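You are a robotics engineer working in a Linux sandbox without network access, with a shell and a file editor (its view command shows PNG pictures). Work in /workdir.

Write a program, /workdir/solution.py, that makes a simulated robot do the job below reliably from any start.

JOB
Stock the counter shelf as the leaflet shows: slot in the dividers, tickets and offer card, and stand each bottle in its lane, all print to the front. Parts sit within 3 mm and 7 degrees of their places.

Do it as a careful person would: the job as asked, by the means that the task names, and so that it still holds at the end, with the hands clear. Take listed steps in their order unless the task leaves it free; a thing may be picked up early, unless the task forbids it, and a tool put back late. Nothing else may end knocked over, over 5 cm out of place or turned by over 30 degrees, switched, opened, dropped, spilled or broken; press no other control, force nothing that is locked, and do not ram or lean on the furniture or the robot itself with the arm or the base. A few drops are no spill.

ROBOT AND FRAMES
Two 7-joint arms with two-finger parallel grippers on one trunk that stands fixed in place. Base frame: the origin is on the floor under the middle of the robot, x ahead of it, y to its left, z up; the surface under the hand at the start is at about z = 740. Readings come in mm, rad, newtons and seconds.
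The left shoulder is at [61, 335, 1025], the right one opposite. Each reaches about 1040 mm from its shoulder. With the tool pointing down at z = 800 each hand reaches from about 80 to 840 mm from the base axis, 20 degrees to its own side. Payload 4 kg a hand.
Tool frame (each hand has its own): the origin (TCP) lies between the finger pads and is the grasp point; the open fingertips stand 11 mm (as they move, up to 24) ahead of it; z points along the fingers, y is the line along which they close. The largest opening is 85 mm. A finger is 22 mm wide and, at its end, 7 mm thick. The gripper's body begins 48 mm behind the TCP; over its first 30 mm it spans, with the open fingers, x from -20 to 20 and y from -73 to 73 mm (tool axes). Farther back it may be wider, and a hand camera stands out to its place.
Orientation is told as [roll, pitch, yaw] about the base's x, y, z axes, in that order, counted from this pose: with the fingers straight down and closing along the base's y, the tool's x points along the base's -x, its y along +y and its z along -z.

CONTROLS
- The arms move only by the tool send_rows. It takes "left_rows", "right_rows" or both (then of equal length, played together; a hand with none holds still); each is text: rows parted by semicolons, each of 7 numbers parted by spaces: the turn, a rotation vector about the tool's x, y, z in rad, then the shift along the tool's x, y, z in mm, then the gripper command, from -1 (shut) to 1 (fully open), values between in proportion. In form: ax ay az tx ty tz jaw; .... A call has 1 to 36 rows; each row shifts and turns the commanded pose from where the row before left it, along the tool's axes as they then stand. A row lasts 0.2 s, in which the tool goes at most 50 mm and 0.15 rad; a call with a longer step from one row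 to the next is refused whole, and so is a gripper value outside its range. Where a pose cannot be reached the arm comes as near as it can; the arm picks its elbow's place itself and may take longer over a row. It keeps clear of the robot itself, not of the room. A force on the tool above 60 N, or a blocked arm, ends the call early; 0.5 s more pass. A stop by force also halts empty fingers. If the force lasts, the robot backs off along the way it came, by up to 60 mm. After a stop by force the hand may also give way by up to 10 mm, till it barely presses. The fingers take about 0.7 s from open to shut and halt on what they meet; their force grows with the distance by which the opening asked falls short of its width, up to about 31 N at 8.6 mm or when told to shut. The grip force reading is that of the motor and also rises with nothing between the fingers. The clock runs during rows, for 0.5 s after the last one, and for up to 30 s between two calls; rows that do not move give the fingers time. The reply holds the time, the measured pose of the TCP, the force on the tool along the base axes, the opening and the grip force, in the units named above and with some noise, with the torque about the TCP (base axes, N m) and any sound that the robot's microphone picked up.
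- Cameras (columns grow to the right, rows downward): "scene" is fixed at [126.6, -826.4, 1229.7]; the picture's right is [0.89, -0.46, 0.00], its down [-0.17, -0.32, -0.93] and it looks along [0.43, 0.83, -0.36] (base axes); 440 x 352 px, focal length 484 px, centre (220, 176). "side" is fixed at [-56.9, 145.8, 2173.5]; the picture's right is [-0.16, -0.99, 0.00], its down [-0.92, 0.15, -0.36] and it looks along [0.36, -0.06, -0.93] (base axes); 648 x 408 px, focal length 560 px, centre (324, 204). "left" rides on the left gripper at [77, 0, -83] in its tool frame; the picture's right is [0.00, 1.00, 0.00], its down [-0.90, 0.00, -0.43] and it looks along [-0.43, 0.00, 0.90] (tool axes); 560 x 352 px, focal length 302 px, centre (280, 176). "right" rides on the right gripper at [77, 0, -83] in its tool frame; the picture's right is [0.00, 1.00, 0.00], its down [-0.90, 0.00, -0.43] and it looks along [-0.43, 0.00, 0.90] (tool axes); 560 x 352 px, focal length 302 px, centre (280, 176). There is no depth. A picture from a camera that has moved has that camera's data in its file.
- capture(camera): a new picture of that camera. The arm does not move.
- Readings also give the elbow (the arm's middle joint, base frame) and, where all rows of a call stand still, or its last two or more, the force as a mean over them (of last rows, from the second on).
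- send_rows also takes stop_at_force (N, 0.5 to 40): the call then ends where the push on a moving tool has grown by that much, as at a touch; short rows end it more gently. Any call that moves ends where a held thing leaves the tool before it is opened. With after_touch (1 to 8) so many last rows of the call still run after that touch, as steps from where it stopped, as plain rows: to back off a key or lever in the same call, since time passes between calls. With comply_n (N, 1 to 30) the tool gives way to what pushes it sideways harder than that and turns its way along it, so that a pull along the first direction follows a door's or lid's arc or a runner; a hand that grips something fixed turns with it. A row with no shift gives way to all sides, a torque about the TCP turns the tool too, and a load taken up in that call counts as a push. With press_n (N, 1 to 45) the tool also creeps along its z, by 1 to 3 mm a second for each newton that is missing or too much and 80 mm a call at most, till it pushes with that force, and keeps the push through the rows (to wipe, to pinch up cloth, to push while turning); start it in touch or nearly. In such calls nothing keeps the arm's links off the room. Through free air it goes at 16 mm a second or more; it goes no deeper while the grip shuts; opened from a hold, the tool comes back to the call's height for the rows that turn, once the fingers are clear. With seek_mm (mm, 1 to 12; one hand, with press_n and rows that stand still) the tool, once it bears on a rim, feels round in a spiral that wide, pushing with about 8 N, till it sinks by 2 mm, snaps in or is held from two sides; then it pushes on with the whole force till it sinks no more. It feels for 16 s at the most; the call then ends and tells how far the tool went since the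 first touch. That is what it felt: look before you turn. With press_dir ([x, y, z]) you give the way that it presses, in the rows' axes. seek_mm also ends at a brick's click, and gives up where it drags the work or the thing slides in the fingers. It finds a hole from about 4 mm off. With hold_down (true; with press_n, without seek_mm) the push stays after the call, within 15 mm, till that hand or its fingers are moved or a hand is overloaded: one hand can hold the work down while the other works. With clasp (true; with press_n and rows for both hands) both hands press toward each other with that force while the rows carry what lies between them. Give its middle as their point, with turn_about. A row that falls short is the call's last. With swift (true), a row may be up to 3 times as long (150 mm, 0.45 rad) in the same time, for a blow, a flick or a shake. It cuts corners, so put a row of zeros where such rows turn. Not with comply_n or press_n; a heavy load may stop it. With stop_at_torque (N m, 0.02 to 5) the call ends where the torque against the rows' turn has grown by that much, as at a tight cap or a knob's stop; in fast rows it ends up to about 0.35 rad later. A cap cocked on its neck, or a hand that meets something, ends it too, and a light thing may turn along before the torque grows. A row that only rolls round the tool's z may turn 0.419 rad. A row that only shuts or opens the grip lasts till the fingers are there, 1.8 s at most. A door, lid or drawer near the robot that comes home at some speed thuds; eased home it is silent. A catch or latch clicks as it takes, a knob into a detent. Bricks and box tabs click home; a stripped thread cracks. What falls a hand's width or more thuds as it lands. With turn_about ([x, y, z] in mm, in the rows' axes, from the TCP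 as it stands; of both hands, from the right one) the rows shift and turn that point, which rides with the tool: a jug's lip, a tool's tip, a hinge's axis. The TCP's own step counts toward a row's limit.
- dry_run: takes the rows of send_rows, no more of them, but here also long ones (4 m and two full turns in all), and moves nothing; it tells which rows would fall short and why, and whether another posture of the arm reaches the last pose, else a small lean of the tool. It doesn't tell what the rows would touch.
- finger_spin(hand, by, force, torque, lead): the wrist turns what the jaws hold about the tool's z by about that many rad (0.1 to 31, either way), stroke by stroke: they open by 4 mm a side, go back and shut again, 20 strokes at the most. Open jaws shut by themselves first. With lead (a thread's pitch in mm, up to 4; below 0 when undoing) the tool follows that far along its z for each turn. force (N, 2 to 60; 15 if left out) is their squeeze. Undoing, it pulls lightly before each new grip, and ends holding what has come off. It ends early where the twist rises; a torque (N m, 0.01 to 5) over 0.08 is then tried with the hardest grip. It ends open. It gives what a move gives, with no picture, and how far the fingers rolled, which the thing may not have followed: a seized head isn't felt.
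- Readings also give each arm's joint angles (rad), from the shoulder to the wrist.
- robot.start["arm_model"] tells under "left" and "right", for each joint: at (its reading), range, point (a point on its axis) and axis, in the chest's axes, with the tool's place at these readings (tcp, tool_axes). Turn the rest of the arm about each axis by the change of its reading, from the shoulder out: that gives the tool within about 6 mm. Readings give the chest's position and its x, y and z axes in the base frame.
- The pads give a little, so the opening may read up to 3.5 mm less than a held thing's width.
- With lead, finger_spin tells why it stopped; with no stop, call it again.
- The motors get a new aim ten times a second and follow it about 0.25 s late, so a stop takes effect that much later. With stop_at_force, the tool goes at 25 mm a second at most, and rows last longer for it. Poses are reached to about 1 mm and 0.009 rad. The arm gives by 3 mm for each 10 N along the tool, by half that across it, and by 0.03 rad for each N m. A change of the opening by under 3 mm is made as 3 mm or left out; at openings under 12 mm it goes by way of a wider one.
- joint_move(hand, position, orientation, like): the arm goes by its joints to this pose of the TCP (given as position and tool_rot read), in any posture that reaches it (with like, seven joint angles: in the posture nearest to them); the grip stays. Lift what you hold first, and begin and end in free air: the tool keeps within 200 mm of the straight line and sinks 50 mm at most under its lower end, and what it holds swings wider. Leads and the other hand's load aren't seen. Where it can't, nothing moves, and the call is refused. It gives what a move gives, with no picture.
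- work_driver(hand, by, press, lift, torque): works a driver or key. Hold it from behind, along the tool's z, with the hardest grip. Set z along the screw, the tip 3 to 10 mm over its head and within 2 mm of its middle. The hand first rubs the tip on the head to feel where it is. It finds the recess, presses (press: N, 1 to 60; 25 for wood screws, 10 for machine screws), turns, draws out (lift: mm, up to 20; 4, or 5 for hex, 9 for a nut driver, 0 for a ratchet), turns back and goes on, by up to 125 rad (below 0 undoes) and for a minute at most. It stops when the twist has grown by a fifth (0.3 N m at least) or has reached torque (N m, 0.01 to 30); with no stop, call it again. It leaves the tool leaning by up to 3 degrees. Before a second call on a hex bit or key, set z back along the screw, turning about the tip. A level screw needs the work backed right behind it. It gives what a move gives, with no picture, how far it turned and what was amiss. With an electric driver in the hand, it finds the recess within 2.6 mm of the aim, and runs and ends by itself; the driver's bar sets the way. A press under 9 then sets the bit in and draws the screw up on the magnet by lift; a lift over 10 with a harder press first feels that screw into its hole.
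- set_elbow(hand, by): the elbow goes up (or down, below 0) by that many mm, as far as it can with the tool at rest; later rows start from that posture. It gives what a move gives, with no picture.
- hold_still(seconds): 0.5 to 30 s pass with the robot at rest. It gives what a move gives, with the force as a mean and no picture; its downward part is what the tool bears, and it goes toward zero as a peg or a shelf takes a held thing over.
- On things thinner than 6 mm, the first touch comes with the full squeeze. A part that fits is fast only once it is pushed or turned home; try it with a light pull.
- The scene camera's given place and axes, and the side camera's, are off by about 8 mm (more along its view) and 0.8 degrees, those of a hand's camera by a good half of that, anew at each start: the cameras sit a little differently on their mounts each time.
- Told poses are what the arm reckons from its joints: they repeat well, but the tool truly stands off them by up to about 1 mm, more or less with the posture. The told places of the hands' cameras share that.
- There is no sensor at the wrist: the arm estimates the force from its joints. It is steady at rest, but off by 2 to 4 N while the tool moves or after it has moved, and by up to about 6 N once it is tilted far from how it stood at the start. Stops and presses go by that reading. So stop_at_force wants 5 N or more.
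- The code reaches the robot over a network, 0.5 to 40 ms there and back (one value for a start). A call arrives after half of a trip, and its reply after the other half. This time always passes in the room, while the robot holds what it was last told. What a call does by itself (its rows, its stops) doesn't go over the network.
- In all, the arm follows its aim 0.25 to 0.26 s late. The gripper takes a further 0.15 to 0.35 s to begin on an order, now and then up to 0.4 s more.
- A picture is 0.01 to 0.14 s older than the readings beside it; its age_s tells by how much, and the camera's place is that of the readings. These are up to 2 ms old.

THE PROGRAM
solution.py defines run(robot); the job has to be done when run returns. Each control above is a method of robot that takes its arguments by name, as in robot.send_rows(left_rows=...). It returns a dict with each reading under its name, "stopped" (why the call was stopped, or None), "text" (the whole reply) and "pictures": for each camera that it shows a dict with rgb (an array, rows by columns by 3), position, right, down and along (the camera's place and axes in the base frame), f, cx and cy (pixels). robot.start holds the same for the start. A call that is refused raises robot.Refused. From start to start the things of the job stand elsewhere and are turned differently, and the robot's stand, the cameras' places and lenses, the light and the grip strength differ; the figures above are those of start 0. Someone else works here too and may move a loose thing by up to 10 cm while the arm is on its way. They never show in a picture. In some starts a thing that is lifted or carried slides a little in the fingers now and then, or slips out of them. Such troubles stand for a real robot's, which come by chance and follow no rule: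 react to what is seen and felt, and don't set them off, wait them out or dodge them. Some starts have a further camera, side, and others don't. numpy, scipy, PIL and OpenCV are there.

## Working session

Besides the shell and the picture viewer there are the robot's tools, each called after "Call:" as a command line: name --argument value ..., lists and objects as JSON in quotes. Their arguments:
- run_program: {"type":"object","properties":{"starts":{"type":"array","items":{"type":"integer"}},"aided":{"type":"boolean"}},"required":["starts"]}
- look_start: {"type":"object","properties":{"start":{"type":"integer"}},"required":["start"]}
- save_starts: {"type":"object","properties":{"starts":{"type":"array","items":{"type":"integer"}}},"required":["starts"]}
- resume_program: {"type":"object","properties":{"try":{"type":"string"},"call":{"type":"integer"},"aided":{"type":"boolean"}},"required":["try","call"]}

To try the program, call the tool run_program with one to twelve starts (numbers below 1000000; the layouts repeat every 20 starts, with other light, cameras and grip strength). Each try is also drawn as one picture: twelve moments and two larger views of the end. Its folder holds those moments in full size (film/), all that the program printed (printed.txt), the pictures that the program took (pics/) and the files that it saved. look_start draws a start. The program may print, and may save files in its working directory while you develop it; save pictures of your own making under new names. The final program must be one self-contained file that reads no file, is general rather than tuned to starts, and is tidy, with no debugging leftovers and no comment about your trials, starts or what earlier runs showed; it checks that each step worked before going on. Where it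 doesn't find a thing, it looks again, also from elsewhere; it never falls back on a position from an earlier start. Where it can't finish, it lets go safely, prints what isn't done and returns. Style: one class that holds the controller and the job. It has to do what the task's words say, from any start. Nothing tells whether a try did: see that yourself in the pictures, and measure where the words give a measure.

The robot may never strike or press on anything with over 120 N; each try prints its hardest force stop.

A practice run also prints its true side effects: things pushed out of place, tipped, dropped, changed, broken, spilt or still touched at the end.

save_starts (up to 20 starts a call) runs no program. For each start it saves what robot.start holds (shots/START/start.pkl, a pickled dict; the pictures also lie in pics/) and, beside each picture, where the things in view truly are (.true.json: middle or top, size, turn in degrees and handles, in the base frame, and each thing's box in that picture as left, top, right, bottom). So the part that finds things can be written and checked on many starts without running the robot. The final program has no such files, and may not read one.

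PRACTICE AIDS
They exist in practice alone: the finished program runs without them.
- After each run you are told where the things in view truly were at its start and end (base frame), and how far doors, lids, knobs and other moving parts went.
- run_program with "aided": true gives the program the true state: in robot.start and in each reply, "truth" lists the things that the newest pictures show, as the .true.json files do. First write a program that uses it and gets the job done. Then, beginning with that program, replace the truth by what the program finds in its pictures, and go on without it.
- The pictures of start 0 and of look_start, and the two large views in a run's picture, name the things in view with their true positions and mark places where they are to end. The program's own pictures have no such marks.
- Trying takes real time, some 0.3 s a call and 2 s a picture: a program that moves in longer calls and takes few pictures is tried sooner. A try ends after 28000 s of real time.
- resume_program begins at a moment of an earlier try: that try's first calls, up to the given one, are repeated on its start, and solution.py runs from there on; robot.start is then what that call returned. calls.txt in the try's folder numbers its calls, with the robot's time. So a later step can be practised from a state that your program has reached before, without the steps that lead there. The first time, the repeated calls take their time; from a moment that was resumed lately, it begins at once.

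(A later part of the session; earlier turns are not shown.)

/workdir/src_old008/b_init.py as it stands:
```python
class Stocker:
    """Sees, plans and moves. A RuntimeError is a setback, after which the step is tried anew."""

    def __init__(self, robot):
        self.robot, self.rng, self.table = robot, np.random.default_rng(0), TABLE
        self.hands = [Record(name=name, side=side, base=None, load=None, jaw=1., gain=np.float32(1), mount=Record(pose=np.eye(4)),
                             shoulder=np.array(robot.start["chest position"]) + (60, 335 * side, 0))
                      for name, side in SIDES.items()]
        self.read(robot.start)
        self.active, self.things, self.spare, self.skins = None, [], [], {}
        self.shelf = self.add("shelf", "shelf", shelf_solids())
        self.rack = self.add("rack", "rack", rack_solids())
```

```bash
cd /workdir && wc -l src/*.py | grep -v x_state && cat src/a_head.py src/b_init.py
```

```text
   342 src/a_head.py
    19 src/b_init.py
   248 src/b_see.py
   263 src/c_move.py
   588 src/d_job.py
     8 src/x_collect.py
    11 src/x_drop.py
    36 src/x_exp1.py
    11 src/x_exp2.py
     2 src/x_plates.py
     3 src/x_reds.py
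     7 src/x_shots.py
    98 src/z_dev.py
  1646 total
"""Stocks the counter shelf: dividers, tickets, two rows of bottles and the offer card.

Every thing is a model of coloured convex solids. It is found in the hand cameras' pictures by
its colours and measured by its edges: before it is gripped, in the hand, and in its place.
Lengths are in mm, angles in rad and poses are 4 x 4 matrices. A thing's own x points to its
back, y to its left as seen from the front, and z up; a part's origin is where it is gripped.
"""
from contextlib import suppress
from functools import cache
from itertools import chain, islice, product
from types import SimpleNamespace as Record

import cv2
import numpy as np
from numpy.linalg import inv, norm
from scipy.linalg import eigvalsh
from scipy.ndimage import gaussian_filter1d, map_coordinates
from scipy.optimize import linear_sum_assignment
from scipy.spatial import ConvexHull
from scipy.spatial.transform import Rotation

DEG = np.pi / 180
UP = np.array([0., 0., 1.])
TABLE = 740.
SIDES = {"left": 1, "right": -1}
DOWN = np.diag([-1., 1., -1., 1.])
UPPER_ARM, FOREARM, WRIST = 420.8, 314.4, 309.5
POSTURE = [-.8, .2, -.2, 1.5, 0., 1.5, 2.]
CAMERA, SIGHT = np.array([77., 0., -83.]), np.array([-.429, 0., .903])

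# Colours of faces that look up, in a picture balanced on the table top.
TOP, SLATE, WHITE, GREY, BLACK = (190, 180, 160), (84, 93, 105), (230, 228, 222), (150, 150, 148), (35, 35, 35)
WOOD, GROOVE, CLEAR, LABEL, LIME = (122, 100, 76), (70, 57, 42), (200, 209, 213), (195, 207, 210), (195, 200, 60)
# Body, cap and label band of each product; its ticket has the body's colour.
PRODUCTS = {"blue": ((50, 78, 142), (222, 162, 52), (55, 60, 85)),
            "green": ((54, 128, 65), WHITE, (62, 78, 45)),
            "yellow": ((200, 167, 38), (64, 134, 94), (122, 96, 55)),
            "red": ((205, 82, 52), WHITE, (58, 85, 93))}

# The leaflet's plan, from left to right, and the shelf's measures.
LANES = ("blue", "green", "yellow", "red", "red")
PITCH, ROW, FLOOR, RAIL, POST, POST_TOP = 68.2, 20.6, 8., -66.1, 66.26, 174.
# Thickness, width and height of the flat parts, and their slots (x, y) in the rack.
PLATES = {"divider": (3.15, 84.3, 56.), "ticket": (2.4, 55.5, 40.), "card": (2.2, 94.5, 78.)}
SLOTS = {"divider": ((-38.1, 139.2), (0, 139.2), (-38.1, 37.2), (0, 37.2)),
         "ticket": ((-38.1, -65), (0, -65), (-38.1, -145.1), (0, -145.1), (38.1, -105)),
         "card": ((38.1, 88.3),)}
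# Half width, distances from the top edge and colour of their printed panels; how far under that edge they are gripped.
PANELS = {"divider": (), "ticket": ((25.2, 2.5, 21.5, (205, 203, 198)),),
          "card": ((43.5, 3, 21.5, (75, 145, 65)), (37.5, 37, 62, (205, 195, 200)))}
PINCH = 10.
# Height, half depth and half width of the bottle's body; the heights of its waist and cap, and the cap's radius.
PROFILE = np.array([(0, 14.8, 26), (3, 16.4, 27.8), (25, 16.3, 27.7), (65, 15.6, 26.3), (100, 16.7, 27.3),
                    (112, 15.8, 25.9), (120, 15.3, 23.8), (124.5, 14.6, 19), (128, 12.6, 13.5)])
WAIST, CAP, CAP_RADIUS = 65., 139., 12.8
# For each kind of part: how far its underside lies below its origin, how far over its place it is lined up,
# how deep it then goes between walls, and how early it may bear.
KINDS = {"divider": Record(drop=46, hover=54, depth=42, slack=14),
         "ticket": Record(drop=30, hover=48, depth=11, slack=4),
         "card": Record(drop=68, hover=36, depth=13, slack=4),
         "bottle": Record(drop=CAP, hover=68, depth=56, slack=9)}
# The uncertainty of a part that may lie in any way.
ANYHOW = np.array([4, 4, 4, .15, .15, .15])


def frame(place=(0, 0, 0), turn=(0, 0, 0)):
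    """The pose, or stack of poses, with this place and rotation vector."""
    place, turn = np.broadcast_arrays(np.asarray(place, float), np.asarray(turn, float))
    pose = np.zeros(place.shape[:-1] + (4, 4))
    pose[..., :3, :3] = Rotation.from_rotvec(turn.reshape(-1, 3).copy()).as_matrix().reshape(place.shape + (3,))
    pose[..., :3, 3], pose[..., 3, 3] = place, 1
    return pose


def apply(pose, points):
    return points @ np.swapaxes(pose[..., :3, :3], -1, -2) + pose[..., None, :3, 3]


def turn_of(pose):
    return Rotation.from_matrix(pose[:3, :3]).as_rotvec()


def yaw_of(pose):
    return np.arctan2(-pose[0, 1], pose[1, 1])


def unit(vectors):
    return vectors / (norm(vectors, axis=-1, keepdims=True) + 1e-9)


def raised(pose, by):
    return frame(by * UP) @ pose


def apart(one, two):
    """The distance and the angle between two poses."""
    return norm(one[:3, 3] - two[:3, 3]), norm(turn_of(inv(one) @ two))


def between(start, end, step, long_way=False):
    """Poses along a straight line, slow at both ends, that turn about the vertical and tilt on the way."""
    quaternion = Rotation.from_matrix(end[:3, :3] @ start[:3, :3].T).as_quat(canonical=True)
    spin = 2 * np.arctan2(*quaternion[2:])
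    tilt = turn_of(frame(turn=-spin * UP) @ end @ inv(start))
    if long_way and abs(spin) > 1e-3:
        spin -= 2 * np.pi * np.sign(spin)
    shift = end[:3, 3] - start[:3, 3]
    count = int(np.ceil(1.5 * max(norm(shift), 320 * np.hypot(spin, norm(tilt))) / step + 1e-6))
    progress = np.arange(1, count + 1)[:, None] / count
    progress = progress ** 2 * (3 - 2 * progress)
    poses = frame(turn=progress * spin * UP) @ frame(turn=progress * tilt) @ start
    poses[:, :3, 3] = start[:3, 3] + progress * shift
    return poses


def solid(points, colour):
    """The convex hull of the points: its planes, and its edges with the two faces beside each."""
    points = np.array(points, float)
    hull = ConvexHull(points)
    planes, face = np.unique(hull.equations.round(5), axis=0, return_inverse=True)
    face = face.ravel()
    edges = np.array([(*np.delete(corners, k), face[i], face[other]) for i, corners in enumerate(hull.simplices)
                      for k, other in enumerate(hull.neighbors[i]) if face[i] < face[other]])
    sharp = (planes[edges[:, 2], :3] * planes[edges[:, 3], :3]).sum(1) < .6
    return Record(points=points, planes=planes, edges=edges[:, :2], faces=edges[:, 2:], sharp=sharp, colour=colour,
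                  triangles=points[hull.simplices], normals=hull.equations[:, :3])


def box(xs, ys, zs, colour):
    return solid(list(product(xs, ys, zs)), colour)


def holder(x, y, heights, width, length, mouth, inner):
    """A white holder with a slot along y; the measures are half measures."""
    along, slot = (y - length, y + length), (x - 1.28, x + 1.28)
    solids = [box(slot, (y - inner, y + inner), (heights[0], heights[0] + 2), BLACK)]
    for side in (-1, 1):
        solids += [box((x + side * mouth, x + side * width), along, heights, WHITE),
                   box((x + side * 1.28, x + side * mouth), along, (heights[0], heights[1] - 1.2), GREY),
                   box(slot, (y + side * inner, y + side * length), heights, WHITE)]
    return solids


def shelf_solids():
    solids = [box((-73.8, 73.8), (-172.8, 172.8), (0, FLOOR), SLATE),
              box((-46.3, -42.65), (-169.15, 169.15), (FLOOR, 25.7), SLATE),
              box((42.65, 46.3), (-169.15, 169.15), (FLOOR, 49.7), SLATE),
              box((62.8, 69.8), (-11.8, 11.8), (FLOOR, 156.8), SLATE),
              *holder(POST, 0, (156.8, POST_TOP), 5.6, 52.4, 2.9, 48.6)]
    for lane in range(-2, 3):
        solids += holder(RAIL, lane * PITCH, (FLOOR, 18.7), 4.46, 32, 2.53, 30.1)
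    for side in (-1, 1):
        solids.append(box((-46.3, 46.3), (side * 169.15, side * 172.8), (FLOOR, 49.7), SLATE))
        for y in (np.arange(4) - 1.5) * PITCH:
            rib = y + side * 2.9, y + side * 4.5
            solids += [box((-42.65, -38.15), rib, (FLOOR, 25.9), SLATE), box((38.15, 42.65), rib, (FLOOR, 39.8), SLATE)]
    return solids


def rack_solids():
    solids = [box((-54.3, 50.2), (-191.2, 191.2), (0, FLOOR), WOOD)]
    for kind, width, length, top in (("divider", 5.2, 46.6, 20.5), ("ticket", 4.4, 32.5, 20.5), ("card", 4.4, 52.1, 31.5)):
        for x, y in SLOTS[kind]:
            along, slot = (y - length, y + length), PLATES[kind][0] / 2 + 1.4
            solids += [box((x + side * slot, x + side * width), along, (FLOOR, top), WOOD) for side in (-1, 1)]
            solids.append(box((x - slot, x + slot), along, (FLOOR, top - 1.5), GROOVE))
    return solids


def plate_solids(kind, colour):
    """A divider with its round corners, or a ticket or card with the panels printed on its front."""
    thickness, width, height = PLATES[kind]
    radius = 4 if kind == "divider" else 0
    bends = {(radius * (1 - np.cos(a)), radius * (1 - np.sin(a))) for a in (0, np.pi / 4, np.pi / 2)}
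    solids = [solid([(x * thickness / 2, y * (width / 2 - dy), PINCH - height / 2 + z * (height / 2 - dz))
                     for x, y, z in product((-1, 1), repeat=3) for dy, dz in bends], colour)]
    return solids + [box((-thickness / 2 - .15, 0), (-half, half), (PINCH - bottom, PINCH - top), ink)
                     for half, top, bottom, ink in PANELS[kind]]


def bottle_solids(body, cap, band):
    """The two halves of the waisted body, the cap, the plain back label and the banded front label."""
    def rings(heights, angles, swell=0.):
        depth, width = (np.interp(heights, PROFILE[:, 0], PROFILE[:, k]) + swell for k in (1, 2))
        x, y = (np.sign(wave) * abs(wave) ** .73 for wave in (np.cos(angles), np.sin(angles)))
        return [(d * a, w * b, z - CAP) for z, d, w in zip(heights, depth, width) for a, b in zip(x, y)]

    around, label = (np.arange(24) + .5) * 15 * DEG, np.linspace(-53, 53, 9) * DEG
    return [solid(rings(PROFILE[:4, 0], around), body), solid(rings(PROFILE[3:, 0], around), body),
            solid([(CAP_RADIUS * np.cos(a), CAP_RADIUS * np.sin(a), z) for a in around for z in (-11, 11.2)], cap),
            solid(rings((24.5, 65), label, .3), WHITE), solid(rings((65, 97.9), label, .3), WHITE),
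            *(solid(rings(heights, label + np.pi, .3), colour)
              for heights, colour in (((24.5, 35.4), band), ((35.4, 80.4), LABEL), ((80.4, 97.9), band)))]


def fingertip(opening):
    """How far the fingertips stand ahead of the TCP."""
    return np.sqrt(57.15 ** 2 - (opening / 2 - 4.9) ** 2) - 32


@cache
def hand_solids(opening):
    """The gripper with its camera, in the tool's frame."""
    half, tip = opening / 2, fingertip(opening)
    solids = [box((-38, 38), (-45, 45), (-78, -WRIST), BLACK), box((40, 104), (-25, 25), (-70, -125), BLACK)]
    for side, (width, section) in product((-1, 1), (
            (11, ((half, tip), (half + 7.5, tip), (half, tip - 38), (half + 14, tip - 38))),
            (14, ((half, tip - 36), (half + 15, tip - 34), (half + 32, tip - 46), (half + 32, tip - 60), (half, tip - 60))),
            (20, ((half - 2, tip - 48), (half + 16, tip - 48), (half + 31, tip - 62), (half / 3 + 58, -80), (5, -80))))):
        solids.append(solid([(x, side * y, z) for x in (-width, width) for y, z in section], BLACK))
    return solids


def skin(solids, spacing):
    """Points all over the solids' surfaces, for collision checks."""
    points = []
    for a, b, c in np.concatenate([part.triangles for part in solids]):
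        count = int(max(norm(b - a), norm(c - a), norm(c - b)) / spacing) + 1
        i, k = np.triu_indices(count + 1)
        points.append(a + (np.outer(i, b - a) + np.outer(count - k, c - a)) / count)
    points = np.concatenate([part.points for part in solids] + points)
    return points[np.unique((points * 1.4 / spacing).round(), axis=0, return_index=True)[1]]


@cache
def hand_skin(opening):
    solids = hand_solids(opening)
    return np.concatenate([skin(solids[:2], 22), skin(solids[2:], 9)])


def outside(solids, points, margin):
    """Whether all points are this far from the solids."""
    return all(((points @ part.planes[:, :3].T + part.planes[:, 3]).max(-1) > margin).all() for part in solids)


def vertices(thing):
    return np.concatenate([part.points for part in thing.solids])


def lying(pose):
    return pose[2, 2] < .5


def make_hold(gap, least, poses, costs, shut=0.):
    """A way to hold a part: the opening before the grip, the least one in it and the one asked for, and
    the tool's poses in the part's frame, each with a cost. The poses are given at the fingertips."""
    return Record(gap=gap, least=least, shut=shut, poses=poses @ frame(-fingertip(least + 3) * UP), costs=costs)


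def upright_hold(gap, least, turns, leans, reaches=(9.5,), level=None):
    """Grips at a part's top, or else at this level, that turn about its z and lean from it by so many degrees.

    The hand's camera rides on top of a tool that leans forward.
    """
    turn, lean, reach = np.array(list(product(turns, leans, reaches))).T * [[DEG], [DEG], [1]]
    levels, costs = 8 * np.cos(lean) + 11 * abs(np.sin(lean)) - reach, lean ** 2 + .25 * np.sin(turn) ** 2 + (reach.max() - reach) / 50
    if level is not None:
        levels, costs = np.full(len(lean), level), np.cos(lean) ** 2 / 2
    poses = frame(np.outer(levels, UP), np.outer(turn, UP)) @ frame(turn=np.outer(lean, (0, 1, 0))) @ DOWN @ frame(8 * UP)
    return make_hold(gap, least, poses, costs)


def plate_hold(kind, axis, play):
    """Grips from all round that close across a flat part's thickness (axis 0), width (1) or height (2)."""
    half, span = np.array(PLATES[kind]) / 2, PLATES[kind][axis]
    spots = [np.linspace(4 - half[k], half[k] - 4, 11) if k not in (0, axis) else (0,) for k in range(3)]
    leans, skews, reaches = ((60, 75, 90, 105, 120), (-16, -8, 0, 8, 16), (1, 6)) if axis else (range(0, 180, 15), (0,), (0,))
    grid = np.array(list(product(*spots, np.add.outer(leans, (0, 180)).ravel() * DEG, np.array(skews) * DEG, (0, np.pi), reaches)))
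    spot, (lean, skew, roll, reach) = grid[:, :3], grid[:, 3:].T
    poses = (frame(spot, np.pi / 2 * np.cross((0, 1, 0), np.eye(3)[axis])) @ frame(turn=np.outer(lean, (0, 1, 0)))
             @ frame(turn=np.outer(skew, (1, 0, 0))) @ frame(np.outer(reach + half[axis] * abs(skew), UP), np.outer(roll, UP)))
    if axis:
        costs = .4 + norm(spot / half, axis=1) ** 2 / 2 + 2 * np.cos(lean) ** 2 + 8 * skew ** 2 - reach / 25
        return make_hold(span + play, span - 4.3, middle_of(kind) @ poses, costs + 1 / (1 + play), span - 5)
    depth = ((half + spot * np.sign(poses[:, :3, 2])) / (abs(poses[:, :3, 2]) + 1e-6)).min(1)
    costs = ((depth - 18) / 16) ** 2 + (((spot / half) * poses[:, :3, 0]).sum(1)) ** 2 / 2
    keep = (depth > 7) & (depth < 28)
    return make_hold(round(span + play), 1, middle_of(kind) @ poses[keep], costs[keep])


@cache
def holds_of(kind):
    """All the ways to hold a part; it is put in its place by the first."""
    if kind in PLATES:
        return [plate_hold(kind, axis, min(play, 85 - PLATES[kind][axis]))
                for axis, play in ((0, 12), (1, 9), (1, 2), (2, 9), (2, 2)) if PLATES[kind][axis] < 85]
    leans = (-110, -90, -70, -45, 45, 70, 80, 90, 110)
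    return [upright_hold(40, 20, range(0, 360, 15), np.arange(-1, 6) * 11.25),
            upright_hold(63, 46, (0, 180), leans, level=WAIST - CAP), upright_hold(44, 25, (90, 270), leans, level=WAIST - CAP)]


@cache
def usual_hold(kind, flat):
    """The way to take a part from where it is kept, standing or flat."""
    if kind in PLATES:
        return upright_hold(15, 1, (90, 270), np.arange(-1, 4) * 11.25, (22, 15, 9.5))
    return upright_hold(63, 46, (0, 180), (-45, 70, 80, 90), level=WAIST - CAP) if flat else holds_of(kind)[0]


def middle_of(kind):
    return frame((PINCH - KINDS[kind].drop) / 2 * UP)


def flips(kind):
    """The turns after which a part has the same outline."""
    turns = np.pi * np.array([0 * UP, UP, (1, 0, 0), (0, 1, 0)])[:4 if kind in PLATES else 2]
    return middle_of(kind) @ frame(turn=turns) @ inv(middle_of(kind))


def surface_spots(solids, count, rng):
    """Points on the open surface with their normals and colours; small patches get more than their share."""
    spots = []
    for part in solids:
        a, b, c = part.triangles.transpose(1, 0, 2)
        area = norm(np.cross(b - a, c - a), axis=1) / 2
        chosen = rng.choice(len(area), int(area.sum() / 8) + 1, p=area / area.sum())
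        points = np.einsum("nk,nkd->nd", rng.dirichlet((1, 1, 1), len(chosen)), part.triangles[chosen])
        spots.append(np.c_[points, part.normals[chosen], np.tile(part.colour, (len(chosen), 1))])
    spots = np.concatenate(spots)
    for part, out in product(solids, (.1, 4)):
        spots = spots[((spots[:, :3] + out * spots[:, 3:6]) @ part.planes[:, :3].T + part.planes[:, 3]).max(1) > 0]
    spots = spots[spots[:, 5] > -.5]
    _, group, sizes = np.unique(spots[:, 6:], axis=0, return_inverse=True, return_counts=True)
    share = sizes[group.ravel()] ** -.5
    return spots[rng.choice(len(spots), count, p=share / share.sum())]


def likeness(rgb, colour, latitude=0.):
    """From 0 to 1: how much each pixel looks like this colour, in light or in shade. Latitude allows for more of both."""
    total = rgb.sum(-1, keepdims=True) + 15
    tint = (np.array(colour, np.float32) + 5) / (sum(colour) + 15)
    off = (((rgb + 5) / total - tint) ** 2).sum(-1) / (.03 + (.2 + latitude / 3) * norm(tint - 1 / 3)) ** 2
    return np.exp(-.5 * (off + (np.maximum(abs(np.log(total[..., 0] / (.8 * sum(colour) + 15))) - latitude, 0) / .35) ** 2))


def resting(pose, shift, turn, rise=.7):
    """The uncertainty, along and about its own axes, of a thing that may have slid on the table."""
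    upright = abs(pose[2, :3])
    level = np.sqrt(1.000001 - upright ** 2)
    return np.r_[np.hypot(shift * level, rise * upright), np.hypot(turn * upright, .0004 * level)]


class Stocker:
    """Sees, plans and moves. A RuntimeError is a setback, after which the step is tried anew; a TimeoutError ends the job."""

    def __init__(self, robot):
        self.robot, self.rng, self.table = robot, np.random.default_rng(0), TABLE
        self.hands = [Record(name=name, side=side, base=None, load=None, hold=None, jaw=1., parked=False, gain=np.float32(1),
                             mount=Record(pose=np.eye(4)), shoulder=np.array(robot.start["chest position"]) + (60, 335 * side, 0))
                      for name, side in SIDES.items()]
        self.read(robot.start)
        self.things, self.lost_at, self.false_alarms = [], np.array([500., 0.]), 0
        self.shelf = self.add("shelf", "shelf", shelf_solids())
        self.rack = self.add("rack", "rack", rack_solids())
        for kind, slots in SLOTS.items():
            for number, slot in enumerate(slots):
                part = self.add(f"{kind} {number}", kind, plate_solids(kind, LIME if kind == "card" else CLEAR))
                part.base, part.pose = self.rack, frame((*slot, FLOOR + KINDS[kind].drop))
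        for number, colour in enumerate(LANES * 2):
            self.add(f"{colour} bottle {number}", "bottle", bottle_solids(*PRODUCTS[colour]), colour)
```

```bash
cd /workdir && cat src/c_move.py
```

```text
    # ---------------------------------------------------------------- moving

    def other(self, hand):
        return self.hands[hand is self.hands[0]]

    def read(self, reply):
        for hand in self.hands:
            turn = Rotation.from_euler("xyz", reply[hand.name + "_tool_rot"]).as_rotvec()
            hand.pose = frame(reply[hand.name + "_position"], turn) @ DOWN
            hand.opening = float(np.clip(reply[hand.name + "_grip_width"], 0, 85))
            hand.elbow = reply[hand.name + "_elbow"] - hand.shoulder

    @staticmethod
    def rows(hand, poses):
        steps = inv(np.concatenate([[hand.pose], poses[:-1]])) @ poses
        return [" ".join(f"{value:.5f}" for value in (*turn_of(step), *step[:3, 3], hand.jaw)) for step in steps]

    def play(self, hand, poses, **guard):
        """Moves the tool through the poses, one a row. Returns why it was stopped, if it was."""
        rows = self.rows(hand, np.array(poses))
        for k in range(0, len(rows), 36):
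            reply = self.robot.send_rows(**{hand.name + "_rows": ";".join(rows[k:k + 36])}, **guard)
            self.read(reply)
            if hand.load and (hand.opening < hand.hold.least or "left the tool" in str(reply["stopped"])):
                self.lose(hand.load)
                hand.load = None
                raise RuntimeError(f"the {hand.name} hand has lost its part")
            if reply["stopped"]:
                return reply["stopped"]
        return None

    def move(self, hand, poses):
        stopped = self.play(hand, [*poses, poses[-1]])
        if stopped:
            raise RuntimeError(f"the {hand.name} hand was stopped: {stopped}")
        distance, angle = apart(hand.pose, poses[-1])
        if distance > 6 or angle > .06:
            raise RuntimeError(f"the {hand.name} hand fell short by {distance:.0f} mm")

    def shift(self, hand, goal, step=20):
        self.move(hand, between(hand.pose, goal, step))

    def line_up(self, hand, goal):
        """A short straight move, corrected by the measured pose."""
        for _ in range(3):
            distance, angle = apart(hand.pose, goal)
            if distance < .4 and angle < .004:
                return
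            self.shift(hand, goal)

    def set_jaws(self, hand, opening):
        if hand.jaw != opening / 42.5 - 1:
            hand.jaw = opening / 42.5 - 1
            self.play(hand, [hand.pose])

    def raise_elbow(self, hand):
        """Brings an elbow that has swung aside back up, where the planning expects it."""
        line = unit(hand.pose[:3, 3] - WRIST * hand.pose[:3, 2] - hand.shoulder)
        out = hand.elbow - hand.elbow @ line * line
        sag = norm(out) * norm(line[:2]) - out[2]
        if sag > 45:
            with suppress(self.robot.Refused):
                self.read(self.robot.set_elbow(hand=hand.name, by=float(sag - 5)))

    def reachable(self, hand, poses):
        """Asks the robot whether the arm can follow the poses."""
        chosen = np.unique(np.linspace(0, len(poses) - 1, 30).round().astype(int))
        try:
            reply = self.robot.dry_run(**{hand.name + "_rows": ";".join(self.rows(hand, poses[chosen]))})
        except self.robot.Refused:
            return False
        return "would fall short" not in reply["text"]

    # ---------------------------------------------------------------- planning

    @staticmethod
    def strain(hand, poses):
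        """How near the arm, elbow up, is to a limit at each pose (1 is at it), and the angle of its last joint."""
        tool = poses[:, :3, 2]
        wrist = poses[:, :3, 3] - WRIST * tool - hand.shoulder
        reach, line = norm(wrist, axis=1), unit(wrist)
        hinge = unit(np.cross(UP, line))
        out = unit(np.cross(line, hinge) + .25 * hand.side * hinge)
        along = (reach ** 2 + UPPER_ARM ** 2 - FOREARM ** 2) / (2 * reach)
        fore = unit(wrist - along[:, None] * line - np.sqrt(np.maximum(UPPER_ARM ** 2 - along ** 2, 0))[:, None] * out)
        x, y, z = np.einsum("ni,nik->kn", fore, poses[:, :3, :3])
        bend, twist = np.arccos(np.clip(z, -1, 1)), np.arctan2(y, x)
        roll = np.arccos(np.clip((unit(np.cross(fore, tool)) * np.cross(out, line)).sum(1), -1, 1))
        return np.max([(reach - 560) / 172, (340 - reach) / 80, (abs(twist) - 1.6) / 1.4, (bend - 1.5) / .52, (.7 - bend) / .5,
                       (roll - 1.6) / 1.1, (180 - wrist[:, 0]) / 120, 0 * reach], axis=0), twist

    def relief(self, margin, floor, without=None):
        """A height map, in cells of 2 mm, of what stands on the table, grown by the margin."""
        heights = np.full((1000, 600), self.table + floor, np.float32)
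        solids = [apply(self.where(thing), part.points) for thing in self.standing() if thing is not without for part in thing.solids]
        for points in sorted(solids, key=lambda points: points[:, 2].max()):
            cells = (points[:, :2] / 2 + (0, 500)).round().astype(np.int32)
            cv2.fillConvexPoly(heights, cv2.convexHull(cells), max(points[:, 2].max(), self.table + floor))
        return cv2.dilate(heights, cv2.getStructuringElement(cv2.MORPH_ELLIPSE, (margin | 1, margin | 1))) + margin / 2

    def standing(self):
        return [thing for thing in self.found() if all(thing is not hand.load for hand in self.hands)]

    @staticmethod
    def above(heights, points):
        column, row = np.moveaxis(np.clip(points[..., :2] / 2 + (.5, 500.5), 0, (599, 999)).astype(int), -1, 0)
        return points[..., 2] > heights[row, column]

    def clear(self, heights, poses, points):
        return self.above(heights, apply(poses, points)).all()

    @staticmethod
    def body(opening, load=None, held=None):
        """Points on the hand, and on the load that it holds at the pose held, in the tool's frame."""
        points = hand_skin(round(opening))
        return points if load is None else np.concatenate([points, apply(held, vertices(load))])

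    def bulk(self, hand):
        return self.body(hand.opening, hand.load, hand.load and hand.load.pose)

    def ceiling(self):
        """A height that is over everything, wherever on the table it may stand."""
        return max([self.table + POST_TOP] + [self.where(card)[2, 3] + PINCH for card in self.standing() if card.kind == "card"]) + 12

    def aloft(self, poses, points):
        """The poses, raised till these points are at the ceiling or over it."""
        lack = self.ceiling() - apply(poses, points)[..., 2].min(-1)
        return frame(np.maximum(lack, 0)[..., None] * UP) @ poses

    def routes(self, hand, start, goal, points):
        """Yields ways up, across and down that suit the arm, short ones first; on some the tool turns, leaning or upright, at a stop between."""
        first, last = self.aloft(np.array([start, goal]), points)
        stops = self.rng.uniform((260, -520), (600, 520), (40, 2))
        stops = sorted(stops, key=lambda stop: norm(stop - first[:2, 3]) + norm(stop - last[:2, 3]))
        ways = [[first, *(frame((*stop, pose[2, 3]), yaw_of(pose) * UP) @ DOWN if upright else frame((*(stop - pose[:2, 3]), 0)) @ pose
                          for pose in (first, last)), last] for stop, upright in product(stops, (False, True))]
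        limit = max(1, self.strain(hand, np.array([start, first]))[0].max() + .05)
        for way, long_way in product([[first, last]] + ways, (False, True)):
            across = np.concatenate([between(*way[k:k + 2], 40, long_way and 2 * k + 2 == len(way)) for k in range(len(way) - 1)])
            poses = np.concatenate([between(start, first, 30), self.aloft(across, points), between(last, goal, 30)])
            strain, twist = self.strain(hand, poses)
            if strain.max() < limit and abs(np.diff(twist)).max() < 1:
                yield poses

    def passes(self, hand, poses):
        """Whether the hand keeps well away from the other one, if that holds a part out."""
        other = self.other(hand)
        if other.load is None:
            return True
        points = apply(inv(other.pose) @ poses, self.bulk(hand)[::4])
        return outside(hand_solids(round(other.opening)), points, 25) and outside(other.load.solids, apply(inv(other.load.pose), points), 25)

    def travel(self, hand, goal, parking=False):
        """Takes the hand, with what it holds, to the goal. The other hand, if it is empty, makes room first."""
        if not (parking or self.other(hand).load):
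            self.park(self.other(hand))
        hand.parked = False
        distance, angle = apart(hand.pose, goal)
        if distance < 10 and angle < .2:
            return self.shift(hand, goal)
        for poses in islice(self.routes(hand, hand.pose, goal, self.bulk(hand)), 8):
            if self.passes(hand, poses) and self.reachable(hand, poses):
                self.move(hand, poses)
                return self.raise_elbow(hand)
        if not (parking or hand.load):
            self.park(hand)
        raise RuntimeError(f"the {hand.name} hand finds no way")

    def park(self, hand):
        """Takes the hand aside, and its arm into the posture that the planning counts on."""
        if hand.parked:
            return
        place, yaw = [330, 520 * hand.side, float(self.table + 320)], 100 * DEG * hand.side
        with suppress(RuntimeError):
            self.travel(hand, frame(place, yaw * UP) @ DOWN, parking=True)
        self.shift(hand, raised(self.aloft(raised(hand.pose, -50), self.bulk(hand)), 50))
        try:
            self.read(self.robot.joint_move(hand=hand.name, position=place, orientation=[0, 0, yaw], like=POSTURE))
        except self.robot.Refused as refusal:
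            raise RuntimeError(f"the {hand.name} hand cannot make room") from refusal
        hand.parked = True

    def meet(self, holder, poses, opening):
        """Holds the part out where the other hand can get to the first of these poses in its frame that is free.

        Brings that hand there, but for the last 140 mm along its fingers, and returns the pose.
        """
        part, guest = holder.load, self.other(holder)
        back = frame(-np.outer((0, 20, 45, 80, 140), UP))
        for pose in poses:
            ways = np.concatenate([part.pose @ pose @ back, inv(back) @ part.pose @ pose])
            if ways[0, 2, 2] < .3 and all(outside(hand_solids(round(width)), apply(ways, self.body(own)), 3)
                                          for width, own in product((holder.opening, holder.hold.gap), (opening, 0))):
                break
        else:
            raise RuntimeError(f"the {holder.name} hand covers the {part.name}")
        points = np.concatenate([apply(inv(part.pose), self.bulk(holder)), apply(pose @ back[::4], self.body(opening)).reshape(-1, 3)])
        places = frame(self.rng.uniform((400, -60, 0), (560, 60, 0), (6000, 3)), Rotation.random(6000, self.rng).as_rotvec())
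        places = raised(self.aloft(places, points[ConvexHull(points).vertices]), 15)
        tools = places @ inv(part.pose)
        costs = sum(3 * self.strain(hand, own)[0] ** 3 + own[:, :3, 2] @ (-.2, hand.side, .5)
                    for hand, own in ((holder, tools), (holder, tools @ back[-1]), (guest, places @ pose), (guest, places @ pose @ back[-1])))
        self.travel(holder, tools[np.argmin(costs - 6 * (part.kind == "bottle") * places[:, 2, 2])])
        self.set_jaws(guest, opening)
        self.travel(guest, self.where(part) @ pose @ back[-1])
        return pose

    def view_from(self, hand, point, distance, heading, lean=0.):
        """Takes a picture of the point from at least this far, with the tool turned and leaning forward much as asked."""
        leans = [(0, 0, 0)] + [(size * np.cos(a), size * np.sin(a), 0) for size in (.3, .6) for a in np.arange(8) * np.pi / 4]
        turns = frame(turn=np.outer(heading + np.arange(24) * 15 * DEG, UP))
        poses = (turns[:, None] @ frame(turn=leans) @ DOWN).reshape(-1, 4, 4)
        poses[:, :3, 3] = point - poses[:, :3, :3] @ (CAMERA + distance * SIGHT)
        steepness = -poses[:, 2, :3] @ SIGHT
        poses = poses @ frame(np.outer((poses - self.aloft(poses, self.bulk(hand)))[:, 2, 3] / steepness, SIGHT))
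        wanted, strain = turns[0] @ frame(turn=(0, -lean, 0)) @ DOWN, self.strain(hand, poses)[0]
        costs = (2 * strain ** 3 + 9 * (strain > .85) + 3 * np.maximum(.72 - steepness, 0)
                 + 1.5 * (1 - poses[:, :3, 1] @ wanted[:3, 1]) + 1.5 * norm(poses[:, :3, 2] - wanted[:3, 2], axis=1))
        if hand.load is not None:
            costs += 8 * np.maximum(.75 - (poses @ hand.load.pose)[:, 2, 2], 0)
        self.travel(hand, poses[costs.argmin()])
        return self.look(hand)

    def roomy(self, grips, part, places, margin=2, setbacks=(0,)):
        """Yields the grips, the cheapest first, for which there is room at the part's places, also this far back along the fingers."""
        low, high, back = self.relief(margin, 0, part), self.relief(8, 40, part), frame(-np.outer(setbacks, UP))
        for grip in sorted(grips, key=lambda grip: grip.cost):
            tools, points = np.array(places)[:, None] @ grip.pose @ back, self.body(grip.hold.gap)
            if self.clear(low, tools, points[points[:, 2] >= -40]) and self.clear(high, tools, points[points[:, 2] < -40]):
                yield grip

    def choices(self, part, source, goal, hold):
        """Yields grips, the easiest first, with which a hand can take the part at source and hold it at goal."""
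        lifts = [raised(end, KINDS[part.kind].drop + (40 if lying(end) else self.ceiling() - end[2, 3])) for end in (source, goal)]
        stations = np.array([source, goal, *lifts])[:, None] @ hold.poses
        ends, grips = stations[:2], []
        # The fingers close about level, and only a steep tool may reach in from behind, where the leaflet stands.
        fits = ((abs(ends[..., 2, 1]) < .13) & (ends[..., 2, 2] < .1) & ((ends[..., 2, 2] < -.8) | (ends[..., 0, 2] > -.2))).all(0)
        for hand in self.hands:
            strain = self.strain(hand, stations.reshape(-1, 4, 4))[0].reshape(4, -1).max(0)
            costs = hold.costs + strain ** 3 + .1 * hand.parked
            grips += [Record(hand=hand, hold=hold, pose=hold.poses[k], cost=costs[k]) for k in np.flatnonzero(fits & (strain < .92))]
        return self.roomy(grips, part, [source, goal])

    def access(self, part, holds):
        """An easy grip with which a hand gets at a stray part along its fingers, or None."""
        grips = []
        for hold, hand in product(holds, self.hands):
            tools = part.pose @ hold.poses
            strain = np.maximum(*(self.strain(hand, raised(tools, by))[0] for by in (0, 220)))
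            before = (tools @ frame(-WRIST * UP))[:, 0, 3] < self.shelf.pose[0, 3] + 60
            costs = hold.costs + strain ** 3 + tools[:, 2, 2] + self.rng.uniform(0, .15, len(tools))
            grips += [Record(hand=hand, hold=hold, pose=hold.poses[k], cost=costs[k])
                      for k in np.flatnonzero((strain < .9) & (tools[:, 2, 2] < np.where(before, -.5, -.8)))]
        return next(chain(*(self.roomy(grips, part, [part.pose], margin, (2 + margin / 2, 15, 30, 45)) for margin in (4, 2, 0))), None)

    def plan(self, part, source, goal):
        """A grip with which the part can be carried from source to goal, or None."""
        for grip in islice(self.choices(part, source, goal, usual_hold(part.kind, lying(source))), 8):
            points = self.body(grip.hold.gap, part, inv(grip.pose))
            if any(True for _ in self.routes(grip.hand, source @ grip.pose, goal @ grip.pose, points)):
                return grip
        return None
```

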